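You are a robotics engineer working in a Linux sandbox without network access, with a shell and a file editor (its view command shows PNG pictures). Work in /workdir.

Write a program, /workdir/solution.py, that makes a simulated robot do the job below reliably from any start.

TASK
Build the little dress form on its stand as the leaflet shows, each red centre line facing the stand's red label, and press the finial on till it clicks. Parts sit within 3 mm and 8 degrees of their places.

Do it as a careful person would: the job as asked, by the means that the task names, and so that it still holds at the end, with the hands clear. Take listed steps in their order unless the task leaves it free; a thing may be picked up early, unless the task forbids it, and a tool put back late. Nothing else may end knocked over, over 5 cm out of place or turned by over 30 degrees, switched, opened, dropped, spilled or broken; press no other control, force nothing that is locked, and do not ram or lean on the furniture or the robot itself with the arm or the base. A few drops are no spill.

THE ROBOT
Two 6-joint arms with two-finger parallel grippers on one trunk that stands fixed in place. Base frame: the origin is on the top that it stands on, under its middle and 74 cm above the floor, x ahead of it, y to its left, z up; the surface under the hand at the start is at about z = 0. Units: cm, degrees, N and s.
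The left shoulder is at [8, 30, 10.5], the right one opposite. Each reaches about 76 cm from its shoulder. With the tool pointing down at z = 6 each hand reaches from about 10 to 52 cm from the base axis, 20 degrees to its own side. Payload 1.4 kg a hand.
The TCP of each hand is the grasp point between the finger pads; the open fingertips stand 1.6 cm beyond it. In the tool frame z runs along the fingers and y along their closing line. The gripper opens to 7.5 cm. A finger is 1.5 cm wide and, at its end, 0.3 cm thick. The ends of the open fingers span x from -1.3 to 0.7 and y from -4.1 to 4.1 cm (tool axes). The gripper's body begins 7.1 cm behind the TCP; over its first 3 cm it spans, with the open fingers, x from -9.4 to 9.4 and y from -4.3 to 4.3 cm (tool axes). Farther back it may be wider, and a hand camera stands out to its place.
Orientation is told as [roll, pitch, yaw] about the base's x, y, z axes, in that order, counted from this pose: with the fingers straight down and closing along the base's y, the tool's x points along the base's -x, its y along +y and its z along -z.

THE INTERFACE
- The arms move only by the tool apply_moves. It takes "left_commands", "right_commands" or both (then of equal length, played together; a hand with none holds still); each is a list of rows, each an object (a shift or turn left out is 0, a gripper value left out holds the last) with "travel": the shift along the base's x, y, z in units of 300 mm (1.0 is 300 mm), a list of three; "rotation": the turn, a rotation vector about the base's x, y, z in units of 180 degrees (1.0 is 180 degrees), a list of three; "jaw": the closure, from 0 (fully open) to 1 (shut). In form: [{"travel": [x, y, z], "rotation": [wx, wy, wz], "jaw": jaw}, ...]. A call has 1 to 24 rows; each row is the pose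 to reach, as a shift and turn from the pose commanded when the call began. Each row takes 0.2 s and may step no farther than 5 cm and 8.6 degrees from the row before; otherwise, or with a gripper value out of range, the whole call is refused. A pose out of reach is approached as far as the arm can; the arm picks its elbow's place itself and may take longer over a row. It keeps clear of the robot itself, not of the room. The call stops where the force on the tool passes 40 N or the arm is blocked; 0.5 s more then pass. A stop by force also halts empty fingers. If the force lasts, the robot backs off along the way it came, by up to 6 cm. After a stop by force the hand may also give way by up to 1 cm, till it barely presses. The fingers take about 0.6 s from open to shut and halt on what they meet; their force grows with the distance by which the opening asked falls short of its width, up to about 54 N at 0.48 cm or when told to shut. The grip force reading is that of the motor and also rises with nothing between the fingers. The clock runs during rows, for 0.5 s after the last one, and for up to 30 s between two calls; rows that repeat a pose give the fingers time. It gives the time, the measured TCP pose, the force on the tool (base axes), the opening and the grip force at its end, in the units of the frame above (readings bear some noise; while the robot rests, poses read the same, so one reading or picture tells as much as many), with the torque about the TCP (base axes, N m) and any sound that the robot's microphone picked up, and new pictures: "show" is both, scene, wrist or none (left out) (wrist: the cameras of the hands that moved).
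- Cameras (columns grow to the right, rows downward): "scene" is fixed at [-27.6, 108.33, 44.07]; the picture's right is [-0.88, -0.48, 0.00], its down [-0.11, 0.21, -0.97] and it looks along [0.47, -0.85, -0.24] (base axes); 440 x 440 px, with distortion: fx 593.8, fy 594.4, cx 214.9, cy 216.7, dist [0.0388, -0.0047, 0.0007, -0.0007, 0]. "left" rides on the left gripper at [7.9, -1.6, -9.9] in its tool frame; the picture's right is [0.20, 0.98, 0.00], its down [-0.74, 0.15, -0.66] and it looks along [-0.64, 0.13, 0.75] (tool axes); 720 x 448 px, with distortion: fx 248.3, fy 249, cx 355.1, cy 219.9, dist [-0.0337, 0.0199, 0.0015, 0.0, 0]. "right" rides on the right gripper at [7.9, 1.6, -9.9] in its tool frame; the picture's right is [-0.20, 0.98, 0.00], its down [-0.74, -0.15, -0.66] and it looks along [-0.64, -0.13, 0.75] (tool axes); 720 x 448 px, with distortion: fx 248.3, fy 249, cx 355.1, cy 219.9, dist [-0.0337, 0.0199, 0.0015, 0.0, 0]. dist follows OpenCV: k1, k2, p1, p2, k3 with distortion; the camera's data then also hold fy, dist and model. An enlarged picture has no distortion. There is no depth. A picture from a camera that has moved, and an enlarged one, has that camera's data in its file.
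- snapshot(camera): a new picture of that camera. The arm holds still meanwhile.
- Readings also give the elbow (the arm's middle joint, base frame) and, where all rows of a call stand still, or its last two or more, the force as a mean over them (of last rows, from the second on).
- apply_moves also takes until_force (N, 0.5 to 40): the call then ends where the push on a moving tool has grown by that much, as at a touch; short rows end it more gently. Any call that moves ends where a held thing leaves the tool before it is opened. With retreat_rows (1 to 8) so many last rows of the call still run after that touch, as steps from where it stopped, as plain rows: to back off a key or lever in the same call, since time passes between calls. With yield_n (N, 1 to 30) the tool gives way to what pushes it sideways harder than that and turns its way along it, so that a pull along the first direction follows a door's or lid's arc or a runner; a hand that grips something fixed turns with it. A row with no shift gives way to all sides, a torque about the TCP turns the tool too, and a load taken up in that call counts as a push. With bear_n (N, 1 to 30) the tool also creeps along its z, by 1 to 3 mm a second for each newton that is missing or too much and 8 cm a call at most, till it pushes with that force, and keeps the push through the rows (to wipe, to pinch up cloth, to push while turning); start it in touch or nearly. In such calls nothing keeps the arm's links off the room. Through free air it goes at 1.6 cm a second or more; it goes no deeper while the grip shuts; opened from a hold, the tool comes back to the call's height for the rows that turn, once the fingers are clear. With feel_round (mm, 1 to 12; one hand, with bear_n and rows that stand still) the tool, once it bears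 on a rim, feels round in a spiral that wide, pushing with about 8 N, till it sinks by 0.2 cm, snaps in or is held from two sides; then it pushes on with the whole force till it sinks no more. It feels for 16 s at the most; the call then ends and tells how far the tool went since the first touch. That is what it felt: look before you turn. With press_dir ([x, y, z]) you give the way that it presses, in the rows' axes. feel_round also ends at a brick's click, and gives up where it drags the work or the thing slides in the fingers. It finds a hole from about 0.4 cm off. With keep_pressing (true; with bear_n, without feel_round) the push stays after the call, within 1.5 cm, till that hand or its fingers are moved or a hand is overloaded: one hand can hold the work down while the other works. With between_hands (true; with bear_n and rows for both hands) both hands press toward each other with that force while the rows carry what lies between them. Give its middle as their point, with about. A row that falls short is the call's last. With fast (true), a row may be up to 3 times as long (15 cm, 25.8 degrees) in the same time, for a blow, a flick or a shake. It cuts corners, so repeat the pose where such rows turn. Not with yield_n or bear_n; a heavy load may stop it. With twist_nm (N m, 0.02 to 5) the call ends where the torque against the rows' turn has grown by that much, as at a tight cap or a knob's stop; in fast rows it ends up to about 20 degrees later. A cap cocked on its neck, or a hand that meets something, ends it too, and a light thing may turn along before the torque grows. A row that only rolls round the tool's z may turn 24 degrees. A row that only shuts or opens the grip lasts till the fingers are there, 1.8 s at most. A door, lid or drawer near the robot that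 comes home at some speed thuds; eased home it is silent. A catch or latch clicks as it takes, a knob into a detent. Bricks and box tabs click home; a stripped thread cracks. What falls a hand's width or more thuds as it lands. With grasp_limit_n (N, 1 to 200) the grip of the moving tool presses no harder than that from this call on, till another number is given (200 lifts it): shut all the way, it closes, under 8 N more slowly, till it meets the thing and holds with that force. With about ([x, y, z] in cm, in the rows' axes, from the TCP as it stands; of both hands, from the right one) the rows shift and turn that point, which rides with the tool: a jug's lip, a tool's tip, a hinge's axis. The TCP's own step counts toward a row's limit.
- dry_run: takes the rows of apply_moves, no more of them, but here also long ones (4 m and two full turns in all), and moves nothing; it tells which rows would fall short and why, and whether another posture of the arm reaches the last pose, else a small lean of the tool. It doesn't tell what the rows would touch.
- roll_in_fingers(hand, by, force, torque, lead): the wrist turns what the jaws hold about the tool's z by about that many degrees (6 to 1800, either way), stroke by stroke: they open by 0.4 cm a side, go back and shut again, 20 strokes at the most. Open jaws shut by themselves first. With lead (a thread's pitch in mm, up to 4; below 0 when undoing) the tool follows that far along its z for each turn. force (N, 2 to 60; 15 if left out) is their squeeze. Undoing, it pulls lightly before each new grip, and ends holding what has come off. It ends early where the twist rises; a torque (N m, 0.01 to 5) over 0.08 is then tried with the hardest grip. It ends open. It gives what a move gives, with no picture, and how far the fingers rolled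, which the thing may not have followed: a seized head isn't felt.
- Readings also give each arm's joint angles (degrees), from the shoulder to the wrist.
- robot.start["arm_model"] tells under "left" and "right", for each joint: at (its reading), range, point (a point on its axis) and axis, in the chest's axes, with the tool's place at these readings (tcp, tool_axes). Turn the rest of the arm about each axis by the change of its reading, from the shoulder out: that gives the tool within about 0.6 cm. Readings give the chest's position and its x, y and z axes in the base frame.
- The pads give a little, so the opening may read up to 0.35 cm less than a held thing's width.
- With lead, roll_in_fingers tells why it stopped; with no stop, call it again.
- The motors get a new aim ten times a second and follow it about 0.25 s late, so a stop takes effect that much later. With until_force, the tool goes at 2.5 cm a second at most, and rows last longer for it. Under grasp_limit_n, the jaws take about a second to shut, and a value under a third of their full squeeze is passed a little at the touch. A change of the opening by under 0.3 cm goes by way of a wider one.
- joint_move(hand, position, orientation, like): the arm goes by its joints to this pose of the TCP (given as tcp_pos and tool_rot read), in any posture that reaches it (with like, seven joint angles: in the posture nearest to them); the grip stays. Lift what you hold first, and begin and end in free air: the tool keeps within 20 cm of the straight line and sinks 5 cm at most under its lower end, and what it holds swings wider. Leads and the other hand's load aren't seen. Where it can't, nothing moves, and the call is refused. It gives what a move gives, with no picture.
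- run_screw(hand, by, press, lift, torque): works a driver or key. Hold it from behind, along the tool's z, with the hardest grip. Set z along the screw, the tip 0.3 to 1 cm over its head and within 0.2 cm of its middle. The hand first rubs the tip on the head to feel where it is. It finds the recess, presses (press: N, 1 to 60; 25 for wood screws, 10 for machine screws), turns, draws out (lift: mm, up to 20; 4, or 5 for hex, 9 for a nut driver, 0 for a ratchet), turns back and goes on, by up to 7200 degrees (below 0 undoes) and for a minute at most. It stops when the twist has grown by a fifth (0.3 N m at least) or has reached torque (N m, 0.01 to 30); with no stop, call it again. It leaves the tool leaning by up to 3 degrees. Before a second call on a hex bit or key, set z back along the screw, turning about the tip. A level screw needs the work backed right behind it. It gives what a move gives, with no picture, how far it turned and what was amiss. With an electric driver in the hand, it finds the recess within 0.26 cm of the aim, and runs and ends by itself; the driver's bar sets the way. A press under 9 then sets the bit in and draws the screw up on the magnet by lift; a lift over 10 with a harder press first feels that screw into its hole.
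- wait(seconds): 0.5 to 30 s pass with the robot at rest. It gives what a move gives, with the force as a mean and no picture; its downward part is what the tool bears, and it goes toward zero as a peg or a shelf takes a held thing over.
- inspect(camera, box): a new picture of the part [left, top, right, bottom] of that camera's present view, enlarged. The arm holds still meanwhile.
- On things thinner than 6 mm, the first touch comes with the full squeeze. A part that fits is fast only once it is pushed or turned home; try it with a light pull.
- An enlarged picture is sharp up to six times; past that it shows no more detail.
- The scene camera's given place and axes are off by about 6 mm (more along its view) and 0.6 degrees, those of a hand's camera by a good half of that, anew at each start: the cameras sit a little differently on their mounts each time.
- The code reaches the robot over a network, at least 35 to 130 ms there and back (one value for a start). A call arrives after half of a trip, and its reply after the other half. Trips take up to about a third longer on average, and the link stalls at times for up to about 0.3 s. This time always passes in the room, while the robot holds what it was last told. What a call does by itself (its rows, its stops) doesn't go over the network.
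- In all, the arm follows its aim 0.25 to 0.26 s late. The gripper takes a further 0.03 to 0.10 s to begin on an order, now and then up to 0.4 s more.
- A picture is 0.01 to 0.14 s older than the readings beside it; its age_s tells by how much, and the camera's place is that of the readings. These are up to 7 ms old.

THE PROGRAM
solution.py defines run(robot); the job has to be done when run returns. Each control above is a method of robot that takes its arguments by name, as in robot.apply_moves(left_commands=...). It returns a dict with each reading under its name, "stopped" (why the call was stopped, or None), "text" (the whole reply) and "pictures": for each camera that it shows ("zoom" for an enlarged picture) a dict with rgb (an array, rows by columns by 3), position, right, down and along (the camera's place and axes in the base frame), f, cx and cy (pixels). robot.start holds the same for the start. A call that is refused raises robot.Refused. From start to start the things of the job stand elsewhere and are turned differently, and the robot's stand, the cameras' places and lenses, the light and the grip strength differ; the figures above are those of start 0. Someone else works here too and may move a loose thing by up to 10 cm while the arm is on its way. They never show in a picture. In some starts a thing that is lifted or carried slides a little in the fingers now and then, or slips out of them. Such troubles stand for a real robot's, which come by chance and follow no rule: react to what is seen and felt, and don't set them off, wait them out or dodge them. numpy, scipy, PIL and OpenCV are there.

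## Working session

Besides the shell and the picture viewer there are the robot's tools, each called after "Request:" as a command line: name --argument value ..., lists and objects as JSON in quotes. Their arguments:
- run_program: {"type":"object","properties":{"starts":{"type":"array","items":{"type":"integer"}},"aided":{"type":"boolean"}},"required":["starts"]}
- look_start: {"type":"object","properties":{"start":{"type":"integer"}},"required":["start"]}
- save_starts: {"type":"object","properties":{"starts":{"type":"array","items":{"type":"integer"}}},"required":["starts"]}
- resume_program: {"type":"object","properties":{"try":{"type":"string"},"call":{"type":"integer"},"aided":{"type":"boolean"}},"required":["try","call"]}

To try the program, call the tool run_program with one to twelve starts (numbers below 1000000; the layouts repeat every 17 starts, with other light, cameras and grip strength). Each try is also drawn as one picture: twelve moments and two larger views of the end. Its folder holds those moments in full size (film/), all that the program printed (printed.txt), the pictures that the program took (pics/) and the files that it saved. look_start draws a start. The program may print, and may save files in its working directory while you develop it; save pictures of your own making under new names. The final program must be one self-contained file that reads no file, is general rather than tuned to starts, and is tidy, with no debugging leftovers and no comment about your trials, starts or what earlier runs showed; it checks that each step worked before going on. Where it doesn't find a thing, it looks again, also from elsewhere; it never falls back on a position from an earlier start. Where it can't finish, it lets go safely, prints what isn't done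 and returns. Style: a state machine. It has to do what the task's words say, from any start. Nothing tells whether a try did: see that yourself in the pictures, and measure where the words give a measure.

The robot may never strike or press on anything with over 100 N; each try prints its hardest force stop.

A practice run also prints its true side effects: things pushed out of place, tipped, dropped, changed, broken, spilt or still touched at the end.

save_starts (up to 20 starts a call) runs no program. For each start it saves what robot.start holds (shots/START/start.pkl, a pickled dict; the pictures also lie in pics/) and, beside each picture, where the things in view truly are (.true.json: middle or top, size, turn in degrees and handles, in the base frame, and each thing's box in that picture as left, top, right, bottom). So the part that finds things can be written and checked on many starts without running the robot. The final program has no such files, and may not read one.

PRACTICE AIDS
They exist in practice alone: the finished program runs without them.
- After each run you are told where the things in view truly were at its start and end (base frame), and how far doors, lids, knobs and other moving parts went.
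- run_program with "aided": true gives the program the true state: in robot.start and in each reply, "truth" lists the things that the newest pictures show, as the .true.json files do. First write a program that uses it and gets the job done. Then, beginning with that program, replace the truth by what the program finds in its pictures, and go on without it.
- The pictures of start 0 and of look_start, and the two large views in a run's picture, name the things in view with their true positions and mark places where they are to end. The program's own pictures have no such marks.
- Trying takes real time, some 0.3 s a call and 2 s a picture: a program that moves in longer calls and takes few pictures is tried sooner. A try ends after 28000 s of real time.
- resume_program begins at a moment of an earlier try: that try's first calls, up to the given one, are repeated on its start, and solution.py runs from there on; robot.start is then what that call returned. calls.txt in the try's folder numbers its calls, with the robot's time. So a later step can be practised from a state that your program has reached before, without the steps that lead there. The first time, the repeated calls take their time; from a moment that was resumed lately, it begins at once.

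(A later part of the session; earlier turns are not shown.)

```bash
cd /workdir; sed -n 150,203p src/b_view.py; sed -n 1,12p src/c_shape.py; cat src/e_fit.py src/f_room.py
```

```text
            if np.linalg.norm(w) > np.radians(turn) + 1e-6:
                continue
            R = spin(w) @ self.guess[:3, :3]
            D = C @ R.T
            slope = (D[np.arange(len(D)), axis] / np.maximum(-D[:, 2], 0.01)).astype('f4')
            phase = (2 * np.pi / GRID * heights).astype('f4')[:, None] * slope
            groups = np.c_[axis == 0, axis == 1].astype('f4')
            sums = np.cos(phase) @ groups + 1j * (np.sin(phase) @ groups)
            best = np.abs(sums).sum(1).argmax()
            xy = self.CORNER - np.angle(sums[best]) * GRID / (2 * np.pi)
            found.append((np.abs(sums[best]).sum(), pose([*xy, heights[best] + BOARD_TOP], R)))
        return [T for _, T in sorted(found, key=lambda item: -item[0])[:count]]

    def pick_square(self, T, doubt):
        """Settles by how many squares the pose is off, from the board's border and the guess; None if unsure."""
        T = shifted(T, np.r_[GRID * np.round((self.guess[:2, 3] - T[:2, 3]) / GRID), 0])
        rays, normals = self.border
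        edge, marks = ground_points(rays, T), ground_points(self.C, T)[np.abs(self.misses(T)[0]) < 0.6]
        steps = GRID * np.arange(-5, 6)
        for a in (0, 1):
            on_line = edge[np.abs(normals @ T[1 - a, :3]) < 0.06, a]
            votes = [(np.abs(np.abs(on_line + s) - BOARD_HALF[a]) < 0.7).sum()
                     - (np.abs(marks[:, a] + s) > BOARD_HALF[a] - GRID + 0.3).sum()
                     - 6 * (T[a, 3] + s - self.guess[a, 3]) ** 2 / doubt[3 + a, 3 + a] for s in steps]
            if max(votes) - sorted(votes)[-2] < 25:
                return None
            T[a, 3] += steps[np.argmax(votes)]
        return T


def locate_on_board(lens, guess, doubt, board):
    """The camera's true pose and its covariance, or None where the grid doesn't show well enough."""
    marks = board_marks(lens)
    if marks is None:
        return None
    axes = np.kron(np.eye(2), board[:3, :3])
    doubt = axes.T @ doubt @ axes
    turn = np.degrees(np.sqrt(np.diag(doubt)[:3].max()))
    grid = GridFit(lens, marks, inverse(board) @ guess, 1 + 2 * turn)
    if len(grid.C) < 200 or min((grid.axis == 0).sum(), (grid.axis == 1).sum()) < 40:
        return None
    T, covariance, share = grid.refine(grid.guess)
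    if share < 0.8:
        starts = grid.search(int(np.clip(np.ceil(2.5 * turn), 2, 10)), np.clip(2 * turn, 0.6, 2.4))
        T, covariance, share = max((grid.refine(start) for start in starts), key=lambda fit: fit[2])
    T = grid.pick_square(T, doubt) if share >= 0.8 else None
    if T is None:
        return None
    covariance = covariance * 0.6
    off = difference(T, grid.guess)
    if off @ np.linalg.solve(doubt + covariance, off) > 400:
        return None
    return board @ T, axes @ covariance @ axes.T


# ---------------------------------------------------------------- shapes

CLOTH, WOOD, METAL, DARK, RED, BLACK, SHINY = range(7)
STEP = 0.12


def along_line(a, b):
    n = max(1, int(round(np.linalg.norm(np.subtract(b, a)) / STEP)))
    return np.array(a, float) + np.outer((np.arange(n) + 0.5) / n, np.subtract(b, a))



# ---------------------------------------------------------------- fitting outlines to pictures

def spread(turn, shift):
    """Covariance of a pose from standard deviations in degrees and cm."""
    return np.diag(np.r_[np.radians(np.broadcast_to(turn, 3)), np.broadcast_to(shift, 3)] ** 2)


class Thing:
    """A shape at a pose that is known to within a covariance."""

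    def __init__(self, kind, shape, at, doubt=None):
        self.kind, self.shape, self.pose, self.doubt = kind, shape, at, doubt

    @property
    def middle(self):
        return carry(self.pose, self.shape.middle)

    def moved(self, at, doubt=None):
        return Thing(self.kind, self.shape, at, doubt)

    def hides(self, P, eye):
        back = inverse(self.pose)
        return self.shape.hides(carry(back, P), carry(back, eye))

    def gap(self, P):
        return self.shape.gap(carry(inverse(self.pose), P))


class Balls:
    """Spheres that stand for the robot's links and mast."""

    def __init__(self, balls):
        self.centres, self.radii = balls[:, :3], balls[:, 3] - 1.0

    def hides(self, P, eye):
        length = np.linalg.norm(P - eye, axis=1)[:, None]
        along = (P - eye) @ (self.centres - eye).T / length
        aside = ((self.centres - eye) ** 2).sum(1) - along ** 2
        return ((along > 0) & (along < length) & (aside < self.radii ** 2)).any(1)


class Shot:
    """A picture, the pose of its camera, and what of the robot stood in the way: its own hand and other screens."""

    def __init__(self, lens, at, doubt, hand=None, screens=(), grey=0.0):
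        self.lens, self.pose, self.doubt, self.grey = lens, at, doubt, grey
        self.hand, self.screens = hand, list(screens)
        self.motors, self.located = None, False

    @property
    def eye(self):
        return self.pose[:3, 3]

    def project(self, P):
        C = (P - self.eye) @ self.pose[:3, :3]
        return np.where(C[..., 2:] > 1.0, self.lens.pixels(C), -1e4)

    def sees(self, P, others=()):
        seen = self.lens.shows(self.project(P), 4)
        for screen in [*([self.hand.moved(self.pose @ self.hand.pose)] if self.hand else []), *self.screens, *others]:
            if seen.any():
                seen[seen] = ~screen.hides(P[seen], self.eye)
        return seen

    def outline(self, thing, others=()):
        P, N, paint, rim = thing.shape.outline(carry(inverse(thing.pose), self.eye))
        P, N = carry(thing.pose, P), N @ thing.pose[:3, :3].T
        seen = self.sees(P, [other for other in others if other is not thing])
        return P[seen], N[seen], paint[seen], rim[seen]


class Trace:
    """The edges that a picture shows near the outline of one thing."""

    def __init__(self, shot, thing, outline, reach):
        self.shot, self.thing = shot, thing
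        self.P, self.N, self.paint, self.rim = outline
        uv = shot.project(self.P)
        across = (shot.project(self.P + 0.01 * self.N) - uv) / 0.01
        scale = np.linalg.norm(across, axis=1)
        across /= scale[:, None]
        step = 1 if reach * np.median(scale) < 18 else 2 if reach * np.median(scale) < 40 else 4
        half = int(np.clip(reach * np.median(scale) / step, 2, 20)) + 3
        line = uv[:, None] + (np.arange(-half, half + 1) * step)[:, None] * across[:, None]
        aside = (across[:, ::-1] * [-1, 1])[:, None] * 1.5 * step
        before, middle, after = (sample(shot.lens.tones(0.8 * step), line + k * aside) for k in (-1, 0, 1))
        strength = self.strength((before + middle + after) / 3, np.abs(after - before).mean(-1) / 3)
        left, peak, right = strength[:, :-2], strength[:, 1:-1], strength[:, 2:]
        best = np.argsort(-np.where((peak >= left) & (peak > right), peak, -1), axis=1)[:, :3]
        left, peak, right = (np.take_along_axis(a, best, 1) for a in (left, peak, right))
        nudge = np.clip(0.5 * (left - right) / np.minimum(left + right - 2 * peak, -1e-6), -0.5, 0.5)
        self.pixel = step / scale
        self.offsets = (best + nudge - (half - 3)) * self.pixel[:, None]
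        self.weights = np.where((peak >= left) & (peak > right), peak.clip(0) ** 2 / (peak ** 2 + 0.03 ** 2), 0)
        self.weights *= 0.6 + 0.4 * peak.clip(1e-6) / peak[:, :1].clip(1e-6)

    def strength(self, profile, lengthwise):
        """How much each step of a profile looks like the edge of that paint."""
        slope = (profile[:, 3:-1] - profile[:, 1:-3]) / 2
        light = slope.mean(-1)
        general = np.sqrt(light ** 2 + (slope[..., 0] - slope[..., 2]) ** 2 + 2 * (slope[..., 0] - slope[..., 1]) ** 2)
        warmth = profile[:, :-4, 0] - profile[:, :-4, 2] - self.shot.grey
        warm = (self.rim & (self.paint <= WOOD))[:, None]
        general *= np.where(warm, np.clip((warmth - 0.05) / 0.12, 0, 1), 1)
        paint = self.paint[:, None]
        strength = np.select([paint == RED, paint == BLACK, paint == SHINY],
                             [1.5 * (slope[..., 1] - slope[..., 0]), light * self.rim[:, None],
                              np.where(light < 0, 1, 0.25) * general], general)
        return strength - 0.7 * lengthwise[:, 2:-2]

    def slopes(self, about):
        return np.c_[np.cross(self.P - about.pose[:3, 3], self.N), self.N]

    def pull(self, moved, width):
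        """Where the edges draw each point, and how surely."""
        width = np.maximum(width, 0.8 * self.pixel)[:, None]
        w = self.weights / (1 + ((self.offsets - moved[:, None]) / width) ** 2) ** 3
        total = w.sum(1)
        return (w * self.offsets).sum(1) / (total + 1e-9), total / (total + 0.15) / (0.04 ** 2 + self.pixel ** 2)

    def support(self):
        """For each point, how clearly an edge lies right there."""
        return (self.weights * (np.abs(self.offsets) < np.maximum(0.05, 1.1 * self.pixel)[:, None])).max(1)


def trace_all(things, shots, others, reach):
    outlines = ((shot, thing, shot.outline(thing, [*things, *others])) for shot in shots for thing in things)
    return [Trace(*item, reach) for item in outlines if len(item[2][0]) >= 8]


def fit(things, shots, others=(), reaches=(0.5, 0.2, 0.1), cameras=True):
    """Moves things, and within their doubt the cameras, until the outlines lie on the pictures' edges."""
    nodes = list(things) + (list(shots) if cameras else [])
    slot = {id(node): slice(6 * i, 6 * i + 6) for i, node in enumerate(nodes)}
    starts = [node.pose for node in nodes]
    prior = np.zeros((6 * len(nodes),) * 2)
    for node in nodes:
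        prior[slot[id(node)], slot[id(node)]] = np.linalg.inv(node.doubt)
    H, traces = prior, []
    for reach in reaches:
        traces = trace_all(things, shots, others, reach)
        if not traces:
            break
        blocks = []
        for trace in traces:
            J = np.zeros((len(trace.P), len(prior)))
            J[:, slot[id(trace.thing)]] = trace.slopes(trace.thing)
            if cameras:
                J[:, slot[id(trace.shot)]] = -trace.slopes(trace.shot)
            blocks.append(J)
        J = np.concatenate(blocks)
        back = prior @ np.concatenate([difference(start, node.pose) for start, node in zip(starts, nodes)])
        step = np.zeros(len(prior))
        for width in reach * np.array([1.2, 1, 0.8, 0.65, 0.5, 0.4, 0.3, 0.3]):
            goal, weight = map(np.concatenate, zip(*(trace.pull(block @ step, width) for trace, block in zip(traces, blocks))))
            H = (J.T * weight) @ J + prior
            step = np.linalg.solve(H, (J.T * weight) @ goal + back)
        for node in nodes:
            node.pose = nudged(node.pose, step[slot[id(node)]])
    covariance = np.linalg.inv(H)
    for thing in things:
        thing.doubt = covariance[slot[id(thing)], slot[id(thing)]]


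def support(thing, shots, others=()):
    """The share of the thing's outline that the pictures bear out, and the number of points seen."""
    values = [trace.support() for trace in trace_all([thing], shots, others, 0.1)]
    return (np.concatenate(values).mean(), sum(map(len, values))) if values else (0.0, 0)

# ---------------------------------------------------------------- keeping clear of things

TRAVEL_MARGIN = 1.6
WORK_MARGIN = 0.4
OVER_PARTS = 8.8
LEVERS = np.array([60.0, 60, 50, 30, 25, 14])
MAST = np.array([[0, 0, 2.5, 5.6], [0, 0, 8.5, 4.4]] + [[-0.36 * h, 0, 11 + h, 2.4] for h in range(0, 60, 3)])


def link_balls(joints):
    """Spheres that cover an arm from its foot to the wrist."""
    shoulder, elbow, wrist, knuckle, motor = joints
    centres = [np.linspace(shoulder * [1, 1, 0.4], shoulder, 2), np.linspace(shoulder, elbow, 8)[1:],
               np.linspace(elbow, wrist, 8)[1:], [knuckle, motor]]
    return np.c_[np.concatenate(centres), [5.5] * 2 + [5] * 7 + [5] * 2 + [3.8] * 5 + [4.2] * 2]


class Posture:
    """An arm at some joint angles, with its load, as an obstacle."""

    def __init__(self, hand, q, gap, load=None):
        T, joints = forward(hand, q)
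        self.balls = link_balls(joints)
        self.things = [Thing('gripper', gripper_shape(hand, round(gap, 1)), T)] + ([load.moved(T @ load.pose)] if load else [])


def cruising(hand, q, gap, load):
    """Joint angles that lift the hand and its load straight up over all loose parts, leaning it no more than needed."""
    T = forward(hand, q)[0]
    skin = gripper_shape(hand, round(gap, 1)).skin[::3]
    if load is not None:
        skin = np.r_[skin, carry(load.pose, load.shape.skin[::3])]
    for lean in range(0, 60, 5):
        leaning = pose(T[:3, 3], rz(-SIDE[hand] * q[0]) @ ry(-lean) @ rz(SIDE[hand] * q[0]) @ T[:3, :3])
        rise = OVER_PARTS + TRAVEL_MARGIN + 0.6 - carry(leaning, skin)[:, 2].min()
        if rise < 0.3 and lean == 0:
            break
        raised = joints_for(hand, shifted(leaning, rise * EZ))
        if joint_room(raised) > 5:
            return raised
    return q


def backing_off(q, room):
    """Steps out of a tight place, each in the direction that gains most room."""
    steps = np.degrees(np.diag(1.6 / LEVERS))
    for _ in range(4):
        if room(q) > TRAVEL_MARGIN + 1:
            return
        slope = np.array([room(q + 0.3 * step) - room(q - 0.3 * step) for step in steps])
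        q = np.clip(q + unit(slope) @ steps, JOINT_LOW + 3, JOINT_HIGH - 3)
        yield q


def drawn_in(q):
    """The arm drawn back towards its foot, by halves and in full."""
    back = np.r_[min(q[0], 55), -22, 96, 66, 90, q[5]]
    return [(q + back) / 2, back]


def way_is_free(a, b, margins, room):
    """Whether the straight way in joint space keeps the margin, or near its ends what room there is."""
    length = np.linalg.norm(np.radians(b - a) * LEVERS)
    done = 0.0
    while done < length:
        margin = min(TRAVEL_MARGIN, margins[0] + 0.1 * done, margins[1] + 0.1 * (length - done))
        spare = room(a + (b - a) * done / length) - margin
        if spare < 0:
            return False
        done += np.clip(spare, 0.8, 3.0)
    return True


class Room:
    """The board, the things on the table, how high those may be that aren't found yet, and where the arms stand."""

    def __init__(self):
        self.board = None
        self.things = []
        self.unseen = 11.0
        self.arms = {}
        self.random = np.random.default_rng(1)

    def inside_board(self, P):
        """How far within the board's border the points lie."""
        return (BOARD_HALF - np.abs((P - self.board[:3, 3]) @ self.board[:3, :2])).min(-1)

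    def floor(self, P):
        return np.where(self.inside_board(P) > -0.15, BOARD_TOP, 0.0)

    def leaflet_gap(self, P):
        """Distance to the slope of the leaflet that stands behind the board."""
        behind = (P - self.board[:3, 3]) @ self.board[:3, 0] - BOARD_HALF[0] - 1.0
        return np.maximum(0.9 * (0.45 * P[:, 2] - behind), P[:, 2] - 28)

    def table_cells(self, centre, radius, step):
        """A grid of places round the centre at which a part could stand."""
        steps = np.arange(-radius, radius + 0.01, step)
        cells = np.array(list(itertools.product(centre[0] + steps, centre[1] + steps, [0])))
        cells[:, 2] = self.floor(cells)
        feet = cdist(cells[:, :2], TURRET[:2] * [[0, 0], [1, 1], [1, -1]]).min(1)
        free = (feet > 6) & (cells[:, 0] > -2) & (np.abs(cells[:, 1]) < 60) & (self.leaflet_gap(cells) > 0.5)
        return cells[free & (np.linalg.norm(cells[:, :2] - centre[:2], axis=1) <= radius)]

    def clearance(self, hand, q, gap, load=None, above=0.0, ignore=(), other=None, enough=4.0):
        """The least room around an arm at joint angles q and around its load, which are to stay above a height."""
        own = Posture(hand, q, gap, load)
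        balls, movers = own.balls, own.things
        skins = [carry(mover.pose, mover.shape.skin[::3]) for mover in movers]
        gaps = [(skin[:, 2] - self.floor(skin)).min() + spare for skin, spare in zip(skins, (0.35, 0.5))]
        gaps += [(balls[2:, 2] - balls[2:, 3]).min() - 1, (balls[-2, :3] - balls[1, :3]) @ rz(-SIDE[hand] * q[0])[:, 0] - 2]
        skin = np.concatenate(skins)
        gaps += [skin[:, 2].min() - max(above, self.unseen) + 0.5, self.leaflet_gap(skin).min() - 0.3,
                 (self.leaflet_gap(balls[:, :3]) - balls[:, 3]).min() - 1]
        other = other or self.arms[OTHER[hand]]
        fixed = np.r_[MAST, other.balls + [0, 0, 0, 2]]
        near = np.r_[fixed, balls[:7]]
        gaps += [(cdist(skin, near[:, :3]) - near[:, 3]).min() - 0.5,
                 (cdist(balls[2:, :3], fixed[:, :3]) - balls[2:, 3:] - fixed[:, 3]).min()]
        for thing in [*self.things, *other.things]:
            if min(gaps) < 0:
                break
            if thing in ignore:
                continue
            middle, spare = thing.middle, 2.0 * (thing in other.things)
            close = np.linalg.norm(balls[:, :3] - middle, axis=1) - balls[:, 3] < thing.shape.radius + enough
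            near = [m for m in movers if np.linalg.norm(m.middle - middle) < m.shape.radius + thing.shape.radius + enough]
            if close.any() or near:
                points = carry(thing.pose, thing.shape.skin)
                gaps += [mover.gap(points).min() - spare for mover in near]
                gaps += [(cdist(points[::3], balls[close, :3]) - balls[close, 3]).min() - 0.5 - spare] if close.any() else []
        return min(gaps)

    def route(self, hand, start, goal, gap, load=None, effort=3):
        """Joint waypoints from start to goal, where possible higher than any loose part; None if there is no way."""
        if np.isnan(goal).any() or self.clearance(hand, goal, gap, load) < 0:
            return None
        stops = [start, cruising(hand, start, gap, load), cruising(hand, goal, gap, load), goal]
        if apart(forward(hand, start)[0], forward(hand, goal)[0])[0] > 5:
            ways = [self.search(hand, a, b, lambda q: self.clearance(hand, q, gap, load, above), load, min(effort, tries))
                    for a, b, above, tries in zip(stops, stops[1:], (0, OVER_PARTS, 0), (0, 2, 0))]
            if all(ways):
                return [start] + [q for way in ways for q in way[1:]]
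        return self.search(hand, start, goal, lambda q: self.clearance(hand, q, gap, load), load, effort)

    def search(self, hand, start, goal, room, load, effort):
        """A lazy roadmap search in joint space."""
        def lean(q):
            return 0 if load is None else lean_of(forward(hand, q)[0] @ load.pose)

        nodes, margins = [start, goal], [min(TRAVEL_MARGIN, room(q) - 0.25) for q in (start, goal)]
        if margins[1] < -0.25:
            return None
        most_lean = max(lean(start), lean(goal)) + 50
        known = {}
        for size in (0, 25, 60, 120)[:effort + 1]:
            if size == 25:
                ways_out = [q for end in (start, goal) for q in [*backing_off(end, room), *drawn_in(end)]]
                nodes += [q for q in ways_out if room(q) > 0.3 and lean(q) < most_lean]
                margins += [min(TRAVEL_MARGIN, room(q) - 0.25) for q in nodes[2:]]
            for _ in range(12 * size):
                if len(nodes) >= size:
                    break
                q = start + (goal - start) * np.clip(self.random.uniform(-0.3, 1.3), 0, 1)
                scatter = self.random.normal(size=6) * [12, 12, 12, 10, 6, 6] + [0, -14, 0, 0, 0, 0]
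                q = q + scatter * self.random.uniform(0.3, 1 + size / 80)
                q = np.clip(q, JOINT_LOW + 8, np.minimum(JOINT_HIGH - 8, [150, 90, 160, 90, 170, 110]))
                if q[2] > 40 and lean(q) < most_lean and room(q) > TRAVEL_MARGIN + 0.5:
                    nodes.append(q)
                    margins.append(TRAVEL_MARGIN)
            cost = cdist(*[np.array(nodes) * [1, 1, 1, 0.6, 0.5, 0.3]] * 2) + 6
            for _ in range(1 + 3 * size):
                for (i, j), free in known.items():
                    cost[i, j] = cost[j, i] = cost[i, j] * free
                before = dijkstra(cost, indices=1, return_predecessors=True)[1]
                if before[0] < 0:
                    break
                path = [0]
                while path[-1] != 1:
                    path.append(before[path[-1]])
                for i, j in zip(path, path[1:]):
                    if (i, j) not in known:
                        known[i, j] = way_is_free(nodes[i], nodes[j], (margins[i], margins[j]), room)
                    if not known[i, j]:
                        break
                else:
                    return [nodes[i] for i in path]
        return None
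```

```bash
cd /workdir; cat src/g_rig.py
```

```text
# ---------------------------------------------------------------- driving the robot

FULL_GAP = 7.5
BOARD_BLUE = 0.46


class Trouble(Exception):
    """A step didn't work out."""


def parked(hand):
    return pose([22, SIDE[hand] * 47, 24], aim(SIDE[hand] * 20, 30))


def between(A, B, step):
    """Poses along the straight line from A to B."""
    distance, angle = apart(B, A)
    count = int(max(distance / step, angle / (2.4 * step))) + 1
    return [nudged(A, difference(B, A) * i / count) for i in range(count + 1)]


class Arm:
    """One arm with its hand and camera. Poses given to it are true poses, not motor readings."""

    def __init__(self, rig, hand):
        self.rig, self.hand, self.room = rig, hand, rig.room
        self.model = ArmModel(hand, inverse(self.reading) @ stated_pose(rig.robot.start['pictures'][hand]))
        self.load = None
        self.grey = 0.0
        self.anchor = None

    @property
    def other(self):
        return self.rig.arms[OTHER[self.hand]]

    @property
    def reading(self):
        turn = Rotation.from_euler('xyz', self.rig.readings[self.hand + '_tool_rot'], degrees=True)
        return pose(self.rig.readings[self.hand + '_tcp_pos'], turn.as_matrix() @ FINGERS_DOWN)

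    @property
    def motors(self):
        return joints_for(self.hand, self.reading, 9)

    @property
    def gap(self):
        return self.rig.readings[self.hand + '_finger_gap']

    @property
    def force(self):
        return np.array(self.rig.readings[self.hand + '_force'])

    @property
    def tool(self):
        return self.model.tool(self.motors)

    def carried(self):
        return self.load.moved(self.tool @ self.load.pose)

    def has_dropped(self):
        return self.load is not None and self.gap < 0.3

    def posture(self, T):
        return Posture(self.hand, joints_for(self.hand, T, 9), self.gap, self.load)

    def can_reach(self, T, spare=3.0):
        return joint_room(joints_for(self.hand, T)) > -6 and joint_room(self.model.joints(T)) > spare

    def reading_for(self, T):
        q = self.model.joints(T)
        if np.isnan(q).any():
            raise Trouble('a pose is out of reach')
        return forward(self.hand, q)[0]

    def call(self, rows, **options):
        reply = self.rig.note(self.rig.robot.apply_moves(**{self.hand + '_commands': rows}, **options))
        return reply.get('stopped')

    def play(self, poses, **options):
        """Runs the motors through the poses, the first being the present one; tells why it stopped short."""
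        for first in range(0, len(poses) - 1, 24):
            steps = [difference(T, poses[first]) for T in poses[first + 1:first + 25]]
            rows = [{'travel': (d[3:] / 30).tolist(), 'rotation': (d[:3] / np.pi).tolist()} for d in steps]
            stopped = self.call(rows, **options)
            if stopped:
                return stopped
        return None

    def slide(self, T, step=1.5, **options):
        return self.play(between(self.reading, self.reading_for(T), step), **options)

    def settle(self, T, tolerance, **options):
        """Closes in on a nearby pose until the readings agree with it."""
        for _ in range(3):
            distance, angle = apart(self.tool, T)
            if distance < tolerance and angle < 8 * tolerance or self.slide(T, 0.5, **options) or self.force[2] > 8:
                return

    def raise_by(self, height):
        if height > 0.2 and self.can_reach(lifted(self.tool, height), 0):
            self.slide(lifted(self.tool, height), 0.6)

    def follow(self, waypoints):
        """Goes along joint waypoints at an even pace, with a soft start and end."""
        fine = [forward(self.hand, a + (b - a) * t)[0] for a, b in zip(waypoints, waypoints[1:])
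                for t in np.linspace(0, 1, int(np.abs(b - a).max() / 0.7) + 2)[1:]]
        steps = [apart(a, b) for a, b in zip(fine, fine[1:])]
        length = np.cumsum([0] + [max(distance, angle / 1.9) for distance, angle in steps])
        pace, marks = 2.6 if self.load else 3.3, [0.0]
        while marks[-1] < length[-1]:
            marks.append(marks[-1] + min(pace, 0.8 + 0.6 * marks[-1], 0.6 + 0.4 * (length[-1] - marks[-1])))
        poses = [self.reading]
        for i in np.minimum(np.searchsorted(length, marks[1:] or [0]), len(fine) - 1):
            poses += between(poses[-1], self.reading_for(fine[i]), 3.5)[1:]
        return self.play(poses)

    def travel(self, T, effort=3):
        """Goes round everything to the pose; False where there is no way."""
        self.rig.update_room()
        start, goal = joints_for(self.hand, self.tool, 9), joints_for(self.hand, T)
        waypoints = self.room.route(self.hand, start, goal, self.gap, self.load, effort)
        if waypoints is None:
            return False
        stopped = self.follow(waypoints)
        if stopped or apart(self.tool, T)[0] > 2.5:
            raise Trouble(f'the {self.hand} arm was held up on its way ({stopped})')
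        return True

    def climb(self):
        """Goes up over all loose parts."""
        return self.travel(forward(self.hand, cruising(self.hand, joints_for(self.hand, self.tool, 9), self.gap, self.load))[0], 1)

    def open_to(self, gap, **options):
        self.call([{'jaw': float(np.clip(1 - gap / FULL_GAP, 0, 1))}] * 3, **options)

    def screen(self, own):
        return Thing('gripper', gripper_shape(self.hand, round(self.gap, 1), 0.12, not own), self.tool)

    def shot_of(self, lens, at, doubt):
        links = [arm.posture(arm.tool).balls for arm in (self, self.other)]
        screens = [self.other.screen(False), Balls(np.concatenate([MAST, links[0][:9], links[1]]))]
        shot = Shot(lens, at, doubt, self.screen(True).moved(inverse(self.model.eye)), screens, self.grey)
        shot.motors = self.motors
        return shot

    def find_fingers(self, lens):
        """Measures where the camera truly sits, from the outline of the fingers."""
        fingers = Thing('fingers', Shape(finger_blocks(self.gap, FINGER[:3])), np.eye(4), spread(0.01, 0.001))
        shot = Shot(lens, self.model.mount, spread(0.35, 0.35))
        fit([fingers], [shot], reaches=(1.2, 0.6, 0.3, 0.15))
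        if support(fingers, [shot])[0] > 0.45:
            self.model.eye = shot.pose
            return True
        return False

    def snapshot(self, picture=None):
        """A whole picture, which is also the anchor for enlarged ones."""
        picture = picture or self.rig.note(self.rig.robot.snapshot(camera=self.hand))['pictures'][self.hand]
        shot = self.shot_of(Lens(picture), self.model.camera(self.motors), self.model.doubt(self.motors))
        if self.room.board is not None:
            self.locate(shot)
        self.anchor = copy.copy(shot)
        return shot

    def locate(self, shot):
        """Places the camera of a whole picture; where that shows the grid, it also improves the calibration."""
        at, doubt = self.model.camera(shot.motors), self.model.doubt(shot.motors)
        located = locate_on_board(shot.lens, at, doubt, self.room.board)
        if located:
            self.model.learn(shot.motors, *located)
            gain = doubt @ np.linalg.inv(doubt + located[1])
            at, doubt = nudged(at, gain @ difference(located[0], at)), doubt - gain @ doubt + spread(0.03, 0.01)
            blue = blueness(shot.lens)
            self.grey += (BOARD_BLUE - np.median(blue[blue > 0.2]) - self.grey) / len(self.model.sightings)
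        shot.pose, shot.doubt, shot.grey, shot.located = at, doubt, self.grey, bool(located)

    def camera(self):
        """The camera's present pose and its covariance, carried on from the last picture where that is near."""
        q, anchor = self.motors, self.anchor
        away = np.abs(q - anchor.motors).max()
        if away > 8:
            return self.model.camera(q), self.model.doubt(q)
        return (nudged(self.model.camera(q), difference(anchor.pose, self.model.camera(anchor.motors))),
                anchor.doubt + spread(min(0.1, 0.3 * away), min(0.045, 0.15 * away)))

    def error_in(self, shot):
        """What takes a pose as this camera's picture has it to the pose as the arm's readings would have it."""
        return self.tool @ self.model.eye @ inverse(shot.pose)

    def zoom(self, points):
        """An enlarged picture that takes in the points."""
        lens = self.anchor.lens
        uv = np.clip(lens.pixels(carry(inverse(self.camera()[0]), points)), 0, lens.size)
        half = lens.size / 2 * np.clip(((uv.max(0) - uv.min(0) + 16) / lens.size).max(), 1 / 6, 0.9)
        centre = np.clip((uv.max(0) + uv.min(0)) / 2, half, lens.size - half)
        corners = [int(v) for v in (*(centre - half), *(centre + half))]
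        picture = self.rig.note(self.rig.robot.inspect(camera=self.hand, box=corners))['pictures']['zoom']
        return self.shot_of(Lens(picture), *self.camera())


class Rig:
    """The robot with its latest readings."""

    def __init__(self, robot):
        self.robot = robot
        self.readings = dict(robot.start)
        self.heard = ''
        self.room = Room()
        self.arms = {hand: Arm(self, hand) for hand in HANDS}

    def note(self, reply):
        self.readings.update(reply)
        self.heard += f" {reply.get('heard') or ''}".rstrip()
        if any(arm.has_dropped() for arm in self.arms.values()):
            raise Trouble('the part has left the fingers')
        return reply

    def pause(self, seconds=0.5):
        self.note(self.robot.wait(seconds=seconds))

    def update_room(self):
        for hand, arm in self.arms.items():
            self.room.arms[hand] = arm.posture(arm.tool)

    def park(self, arm):
        """Takes an empty hand out of the way, if need be after the other one."""
        def go(mover):
            return mover.load or apart(mover.tool, parked(mover.hand))[0] < 3 or mover.travel(parked(mover.hand))

        if not (go(arm) or go(arm.other) and go(arm)):
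            raise Trouble(f'the {arm.hand} arm finds no way out')

    def recentre(self, shots):
        """Moves the board, and all that was measured on it, so that the calibrated arms stand on their feet."""
        left, right = (arm.model.foot + arm.model.errors[10:13] * [1, 1, 0] for arm in self.arms.values())
        T = pose(TURRET * EX, turn_between(unit(left - right), EY)) @ pose(-(left + right) / 2)
        self.room.board = T @ self.room.board
        for arm in self.arms.values():
            arm.model.rebase(T)
        for shot in [*shots, *(arm.anchor for arm in self.arms.values())]:
            shot.pose = T @ shot.pose
```

```bash
cd /workdir; cat src/h_plan.py src/i_scout.py
```

```text
# ---------------------------------------------------------------- the leaflet's steps

SQUARE, ROUND = range(0, 360, 90), range(0, 360, 15)


class Joint:
    """How a part sits on another: its seat there, the height over the seat at which it enters, and its mouth."""

    def __init__(self, base, seat, entry, mouth=(0, 0, 0), turns=(0,)):
        self.base, self.seat, self.entry = base, seat, entry
        self.mouth, self.turns = np.array(mouth, float), turns
        self.hover = entry + 1.8 + (mouth[2] if mouth[0] == 0 else 0)

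    def seats(self, base):
        return [base @ self.seat @ pose(R=rz(turn)) for turn in self.turns]

    def nearest_turn(self, base, at):
        turn = yaw_of(inverse(base @ self.seat) @ at)
        return turn if self.turns is ROUND else min(self.turns, key=lambda option: abs(wrap(option - turn)))

    def nearest_seat(self, base, at):
        return base @ self.seat @ pose(R=rz(self.nearest_turn(base, at)))

    def facing_front(self, base, at):
        """The same pose of a symmetric part, told with its front towards the front of the form."""
        return at @ pose(R=rz(-self.nearest_turn(base, at)))

    def offset(self, base, at):
        """How far the mouth is off sideways and over its seat, and by what angle the part is off."""
        seat = self.nearest_seat(base, at)
        miss = carry(inverse(seat) @ at, self.mouth) - self.mouth
        return np.hypot(*miss[:2]), miss[2], apart(at, seat)[1]


STEPS = {
    'pole': Joint('stand', pose([0, 0, 1.39]), 2.56, turns=SQUARE),
    'cage': Joint('pole', pose([0, 0, 4.6]), 2.76, (0, 0, 2.26), (0, 180)),
    'hip': Joint('pole', pose([0, 0, 7.58]), 2.03),
    'waist': Joint('hip', pose([0, 0, 5.63]), 1.18),
    'bust': Joint('waist', pose([0, 0, 3.22]), 1.18),
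    'first arm': Joint('bust', pose([6.37, 0, -0.63]), 1.17, (-1.7, 0, 4.63)),
    'second arm': Joint('bust', pose([-6.37, 0, -0.63], rz(180)), 1.17, (-1.7, 0, 4.63)),
    'neck': Joint('bust', pose([0, 0, 7.25]), 1.18),
    'plate': Joint('neck', pose([0, 0, 2.41]), 1.47, turns=ROUND),
    'finial': Joint('neck', pose([0, 0, 3.21]), 0.67, turns=ROUND),
}


def kind_of(name):
    return name.split()[-1]


# ---------------------------------------------------------------- choosing grips and viewpoints

# Where the fingers may take a part: from which height up to which, and the headings in the part's frame.
HOLDS = {
    'pole': (7.2, 9.5, SQUARE), 'cage': (1.5, 2.95, (0, 180)), 'hip': (5.74, 6.78, SQUARE), 'waist': (3.35, 4.39, SQUARE),
    'bust': (7.33, 8.4, SQUARE), 'arm': (3.2, 5.4, (0, 155, 167, 180, 193, 205)), 'neck': (0.9, 2.4, ROUND),
    'plate': (0.1, 0.8, ROUND), 'finial': (1.2, 2.6, ROUND),
}
PAD = np.array([(x, 0, z) for z in np.arange(1.6, -3, -0.1) for x in np.arange(FINGER_FRONT, -0.56 - 0.9 * (1.6 - z), -0.115)])
FORM_ZONE = 14.5


def width_in(shape, grip):
    """The width of what lies between the pads, and its middle along the closing line."""
    x, y, z = carry(inverse(grip), shape.skin).T
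    across = y[(x < FINGER_FRONT + 0.1) & (z < 1.6) & (x > -0.65 - 0.9 * (1.6 - z))]
    return (np.ptp(across), (across.max() + across.min()) / 2) if len(across) else (0.0, 0.0)


@functools.cache
def grips(kind, lying):
    """Tool poses in the part's frame that hold it, with the part's width there and what speaks against each."""
    low, high, headings = HOLDS[kind]
    reach = 0.45 if kind == 'arm' or lying and kind == 'pole' else 0.7 if lying else np.inf
    found = []
    for heading in ROUND if lying and kind == 'arm' else headings:
        for tilt in range(-45, 91, 5) if lying else range(-10, 61, 5):
            touch = PAD @ aim(0, tilt).T
            lowest = touch[:, 2].min()
            ahead = touch[touch[:, 2] < lowest + high - low, 0]
            at = pose(rz(heading) @ [-max(ahead.mean(), ahead.max() - reach), 0, low - lowest], aim(heading, tilt))
            width, middle = width_in(SHAPES[kind], at)
            askew = (kind == 'arm') * min(3, (wrap(2 * heading) / (70 if lying else 30)) ** 2)
            found.append((at @ pose(middle * EY), width, abs(tilt - 10) / 40 + askew))
    return [np.array(column) for column in zip(*found)]


def opening_for(width):
    return min(FULL_GAP, width + 2.2)


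def is_lying(at):
    return lean_of(at) > 25


def rise_over(kind, at):
    """How far the hand goes up over a part that rests at that pose."""
    skin = SHAPES[kind].skin
    return max(3.5, np.ptp(skin @ at[2, :3]) + 1.2 if is_lying(at) else skin[:, 2].max() - HOLDS[kind][0] + 1.7)


def strain(arm, poses):
    """A rough cost of working at each of the poses; infinite where they are out of reach."""
    q = joints_for(arm.hand, poses) - arm.model.errors[:6]
    spare = joint_room(q)
    cost = np.maximum(0, 12 - spare) / 6 + np.maximum(0, 50 - q[..., 2]) / 20 + np.abs(q[..., 4] - 90) / 90
    return np.where(spare > 2, cost, np.inf)


def crowding(arm, poses, tower):
    """A rough cost of working close to the mast or to the half-built form, or of reaching past them."""
    foot = TURRET[:2] * [1, SIDE[arm.hand]]
    tip, camera, knuckle = ((poses @ point)[..., :2] for point in ([0, 0, 0, 1], [9, 0, -11, 1], [-HAND_OFFSET, 0, -HAND, 1]))
    points = np.stack([tip, camera] + [foot + (knuckle - foot) * t for t in (0.55, 0.7, 0.85, 1, 1.1)])
    to_mast, to_tower = (np.linalg.norm(points - place, axis=-1).min(0) for place in (0, tower[:2]))
    return np.maximum(0, 12 - to_mast) / 3 + np.maximum(0, 15 - to_tower) * np.clip((tower[2] - 7) / 30, 0, 0.5)


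def is_grounded(poses):
    """Whether fingertips or camera would be under the table, or the fingers would close up and down."""
    corners = np.array([[0, 0, 1.6, 1], [10, 0, -8.5, 1], [-9.8, 0, -6.2, 1]])
    return ((poses[..., 2, :] @ corners.T).min(-1) < 0) | (np.abs(poses[..., 2, 1]) > 0.37)


class Leg:
    """One pick and place."""

    def __init__(self, arm, grip, width, goal, final):
        self.arm, self.grip, self.width, self.goal, self.final = arm, grip, width, goal, final


class Planner:
    def __init__(self, rig):
        self.rig, self.room = rig, rig.room
        self.parked = {hand: Posture(hand, joints_for(hand, parked(hand)), FULL_GAP) for hand in HANDS}
        self.shunned = []

    def is_clear(self, arm, T, gap, margin=WORK_MARGIN, other=None, **details):
        """Whether the arm reaches a pose with room to spare; the other arm is taken as parked unless it is given."""
        other = other or self.parked[OTHER[arm.hand]]
        return arm.can_reach(T) and self.room.clearance(arm.hand, joints_for(arm.hand, T), gap, other=other, **details) > margin

    def can_handle(self, arm, part, T, width, rise):
        """Whether the hand, open or shut on the part, can go straight up and down over the pose."""
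        return (all(self.is_clear(arm, lifted(T, h), opening_for(width), ignore=[part]) for h in (0, rise / 2, rise))
                and all(self.is_clear(arm, lifted(T, h), width, 0.1 + 0.1 * h, ignore=[part]) for h in (0, 0.9, 1.8)))

    def shun(self, arm, T):
        """Has later plans avoid working at that pose."""
        self.shunned.append((arm, T))

    def next_leg(self, part, joint, seats, detour):
        """The best way to a seat, or at the extra cost of a detour, to a place on the board that leads there."""
        spots = self.free_spots(part, seats[0][:3, 3])
        turns = [rz(yaw) for yaw in range(0, 360, 20)]
        stops = [pose(spot, turn) for spot in spots for turn in (turns[:1] if part.kind == 'plate' else turns)]
        leg = self.first_leg(part, seats, joint.hover, stops, detour, seats[0][:3, 3])
        if leg is None and is_lying(part.pose):
            rests = np.concatenate([resting(self.room, part.kind, turn @ part.pose[:3, :3], spots) for turn in turns])
            leg = self.first_leg(part, stops, rise_over(part.kind, np.eye(4)), rests, 0, seats[0][:3, 3])
            if leg:
                leg.final = False
        return leg

    def choices(self, part):
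        """The grips worth trying, and the extra cost of each arm's taking the part so where it is now."""
        poses, widths, dislike = grips(part.kind, False)
        holder = next((arm for arm in self.rig.arms.values() if arm.load), None)
        extra = None
        if holder:
            extra = [inverse(holder.load.pose)[None], [holder.gap], [0]]
        elif is_lying(part.pose):
            usable = ~is_grounded(part.pose @ grips(part.kind, True)[0])
            extra = [column[usable] for column in grips(part.kind, True)]
        if extra:
            poses, widths, dislike = (np.concatenate(pair) for pair in zip((poses, widths, dislike), extra))
        return poses, widths, dislike, holder

    def first_leg(self, part, goals, hover, stops, detour, tower):
        """The first leg of the cheapest way to one of the goals, straight or by one of the stops."""
        poses, widths, dislike, holder = self.choices(part)
        arms, places, first_stop = list(self.rig.arms.values()), np.array([part.pose, *goals, *stops]), 1 + len(goals)
        rises = [hover if 0 < i < first_stop else rise_over(part.kind, at) for i, at in enumerate(places)]
        costs = np.zeros((len(places), 2, len(poses)), 'f4')
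        for (i, at), (a, arm) in itertools.product(enumerate(places), enumerate(arms)):
            work = at @ poses
            effort = np.where(is_grounded(work), np.inf, np.maximum(strain(arm, work), strain(arm, lifted(work, rises[i]))))
            costs[i, a] = 2 * effort + dislike if i and at[2, 3] > 1 else effort + crowding(arm, work, tower) + dislike / 2
            for T in (T for shunner, T in self.shunned if shunner is arm):
                costs[i, a] += 5 * ((np.abs(work - T)[:, :3] / [0.25, 0.25, 0.25, 2.5]).max((1, 2)) < 1)
        if holder:
            costs[0] = np.inf
            costs[0, arms.index(holder), -1] = 0

        @functools.cache
        def works(i, a, g):
            return i == 0 and holder or self.can_handle(arms[a], part, places[i] @ poses[g], widths[g], rises[i])

        def best(table):
            return np.unravel_index(table.argmin(), table.shape)

        for _ in range(1500):
            placing, resting_costs = costs[1:first_stop].min(0), costs[first_stop:]
            staged = np.r_[(resting_costs + costs[0]).min((1, 2)) + (resting_costs + placing).min((1, 2)), np.inf]
            direct = (costs[0] + placing).min() if detour > -np.inf else np.inf
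            if min(direct, staged.min()) == np.inf:
                break
            stop = 0 if direct < np.inf and direct - detour <= staged.min() else first_stop + staged.argmin()
            last = best(costs[stop] + placing)
            visits = [(1 + costs[(slice(1, first_stop), *last)].argmin(), *last), (stop, *last)]
            if stop:
                visits += [(i, *best(costs[0] + costs[stop])) for i in (stop, 0)]
            blocked = next((visit for visit in visits[::-1] if not works(*visit)), None)
            if blocked is None:
                goal, a, g = visits[-2]
                return Leg(arms[a], poses[g], widths[g], places[goal], not stop)
            costs[blocked] = np.inf
        return None

    def free_spots(self, part, form):
        """Places on the board with room round them, away from the form."""
        spots = carry(self.room.board, [(x, y, BOARD_TOP) for x in np.arange(-14, 13, 5.0) for y in np.arange(-30, 31, 5.0)])
        spots = spots[np.linalg.norm((spots - form)[:, :2], axis=1) > FORM_ZONE + 0.5]
        reach = part.shape.radius if is_lying(part.pose) else np.linalg.norm(part.shape.skin[:, :2], axis=1).max()
        points = np.concatenate([carry(thing.pose, thing.shape.skin[::4]) for thing in self.room.things if thing is not part])
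        room = np.minimum(cdist(spots[:, :2], points[:, :2]).min(1), self.room.inside_board(spots) + 3) - reach
        return spots[room >= np.clip(np.sort(room)[-15], 1.5, 4.5)]

    @staticmethod
    def views_of(arm, target, distances, tilts=(5, 20, 35, 50, 65), angles=(28, 12)):
        """Tool poses from which the camera has the target in the free part of its picture."""
        turns = np.array([aim(heading, tilt) for heading in range(-180, 180, 15) for tilt in tilts])
        poses = []
        for distance, angle in itertools.product(distances, np.radians(angles)):
            seen = carry(arm.model.eye, distance * np.array([0, -np.sin(angle), np.cos(angle)]))
            T = np.tile(np.eye(4), (len(turns), 1, 1))
            T[:, :3, :3], T[:, :3, 3] = turns, target - turns @ seen
            poses.append(T)
        return np.concatenate(poses)

    def viewpoints(self, arm, points, works, subjects):
        """Poses from which the arm sees the points well, across the view of the other, which works at the given poses."""
        target, holder = points.mean(0), arm.other
        poses = self.views_of(arm, target, (19, 22, 26, 31, 38))
        rays = (poses @ arm.model.eye)[:, :3, 3] - target
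        cost = strain(arm, poses) / 2 + np.linalg.norm(rays, axis=1) / 10
        cost += np.abs(np.degrees(np.arcsin(unit(rays)[:, 2])) - 15) / 25
        cost += np.maximum(0, np.nan_to_num(joints_for(arm.hand, poses)[:, 0]) - 55) / 20
        cost += 4 * (unit(rays[:, :2]) @ unit((carry(works[0], holder.model.eye[:3, 3]) - target)[:2])) ** 2
        screens = [thing for thing in self.room.things if thing not in subjects] + [holder.screen(False).moved(works[0])]
        others, found = [holder.posture(T) for T in works], []
        for i in np.argsort(cost)[:600]:
            if np.isinf(cost[i]) or sum(total < cost[i] for total, _ in found) >= 6:
                break
            if all(self.is_clear(arm, poses[i], arm.gap, margin, other, above=OVER_PARTS - 1)
                   for other, margin in zip(others, (TRAVEL_MARGIN + 0.4, 1.0, 1.0))):
                shot = Shot(arm.anchor.lens, poses[i] @ arm.model.eye, None, screens=[arm.screen(True).moved(poses[i])])
                found.append((cost[i] + 8 * (1 - shot.sees(points, screens).mean()), i))
        return [poses[i] for _, i in sorted(found)[:6]]

# ---------------------------------------------------------------- looking round

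def lookout(hand, turn):
    return pose([28, SIDE[hand] * 25, 21], aim(SIDE[hand] * (turn - 50), 28))


def find_board(shots):
    """A rough pose of the board, from where the pictures show blue; None if there is too little."""
    x, y = np.mgrid[-10:80, -75:76]
    cells = np.c_[x.ravel(), y.ravel(), np.full(x.size, BOARD_TOP)]
    votes = np.zeros(len(cells), 'f4')
    for shot in shots:
        seen = shot.sees(cells) & (np.linalg.norm(cells - shot.eye, axis=1) < 60)
        votes[seen] += np.where(sample(blueness(shot.lens), shot.project(cells[seen])) > 0.2, 1, -1)
    around = np.stack(np.mgrid[-44:45, -44:45], -1)
    best = (400, None)
    for yaw in range(-44, 45, 2):
        outside = (np.abs(around @ rz(yaw)[:2, :2]) - BOARD_HALF).max(-1)
        kernel = np.clip(-outside, -1, 1) * (outside < 4)
        score = cv2.filter2D(np.sign(votes).reshape(x.shape), -1, kernel, borderType=cv2.BORDER_CONSTANT)
        if score.max() > best[0]:
            best = (score.max(), pose(cells[score.argmax()] * [1, 1, 0], rz(yaw)))
    return best[1]


class Scout:
    """Takes pictures of a region of the table, each from where it adds most to those there are."""

    def __init__(self, planner, centre, radius, shots=()):
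        self.planner, self.room, self.shots = planner, planner.room, list(shots)
        self.cells = self.room.table_cells(centre, radius, min(4.0, radius / 6)) + EZ
        self.seen = np.zeros((len(self.cells), 6))
        self.tried = {hand: [] for hand in HANDS}
        for shot in self.shots:
            self.count(shot)

    def worth(self, eye):
        """How well a camera there would show each cell, and from which side."""
        rays = eye - self.cells
        distance = np.linalg.norm(rays, axis=-1)
        side = (np.arctan2(rays[..., 1], rays[..., 0]) * 3 / np.pi % 6).astype(int) % 6
        return np.minimum(33 / distance, 1) ** 3 * np.clip(3 * rays[..., 2] / distance - 1, 0, 1), side

    def count(self, shot):
        worth, side = self.worth(shot.eye)
        self.seen[np.arange(len(side)), side] += worth * shot.sees(self.cells, self.room.things)

    def gain(self, eye, seen):
        worth, side = self.worth(eye)
        need = np.exp(-0.7 * self.seen.sum(1, keepdims=True) - self.seen)
        return (worth * seen * need[np.arange(len(need)), side]).mean(-1)

    def options(self, arm):
        """Tool poses, the most promising first."""
        places = itertools.product((10, 18, 26, 34, 42), SIDE[arm.hand] * np.arange(-4, 53, 8), (17, 23))
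        turns = [aim(heading, tilt) for heading in range(-180, 180, 20) for tilt in (5, 20, 35)]
        poses = np.array([pose(place, turn) for place in places for turn in turns])
        most_strain, margin = (1.2, TRAVEL_MARGIN + 1) if len(arm.model.sightings) > 3 else (0.4, 3.9)
        poses = poses[strain(arm, poses) < most_strain]
        cameras = poses @ arm.model.eye
        C = (self.cells - cameras[:, None, :3, 3]) @ cameras[:, :3, :3]
        slope = C[..., :2] / np.maximum(C[..., 2:], 0.01)
        free = (np.abs(slope) < [1.35, 0.85]).all(-1) & ((slope[..., 1] < -0.05) | (np.abs(slope[..., 0]) > 0.85))
        gains = self.gain(cameras[:, None, :3, 3], free)
        other, found = arm.other.posture(arm.other.tool), []
        for i in np.argsort(-gains)[:300]:
            if sum(gain > 0.9 * gains[i] for gain, _ in found) >= 4:
                break
            if (all(sum(apart(poses[i], T)) > 12 for T in self.tried[arm.hand])
                    and self.planner.is_clear(arm, poses[i], arm.gap, margin, other, above=OVER_PARTS + 2)):
                shot = arm.shot_of(arm.anchor.lens, cameras[i], None)
                shot.screens[1] = Balls(np.r_[MAST, other.balls, arm.posture(poses[i]).balls[:2]])
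                found.append((self.gain(shot.eye, shot.sees(self.cells, self.room.things)), i))
        return [poses[i] for _, i in sorted(found, reverse=True)[:4]]

    def look(self, arm):
        """One more picture, from where the arm can show most; None if it gets nowhere."""
        for T in self.options(arm):
            self.tried[arm.hand].append(T)
            if arm.travel(T, 1):
                self.planner.rig.pause()
                self.shots.append(arm.snapshot())
                self.count(self.shots[-1])
                return self.shots[-1]
        return None
```

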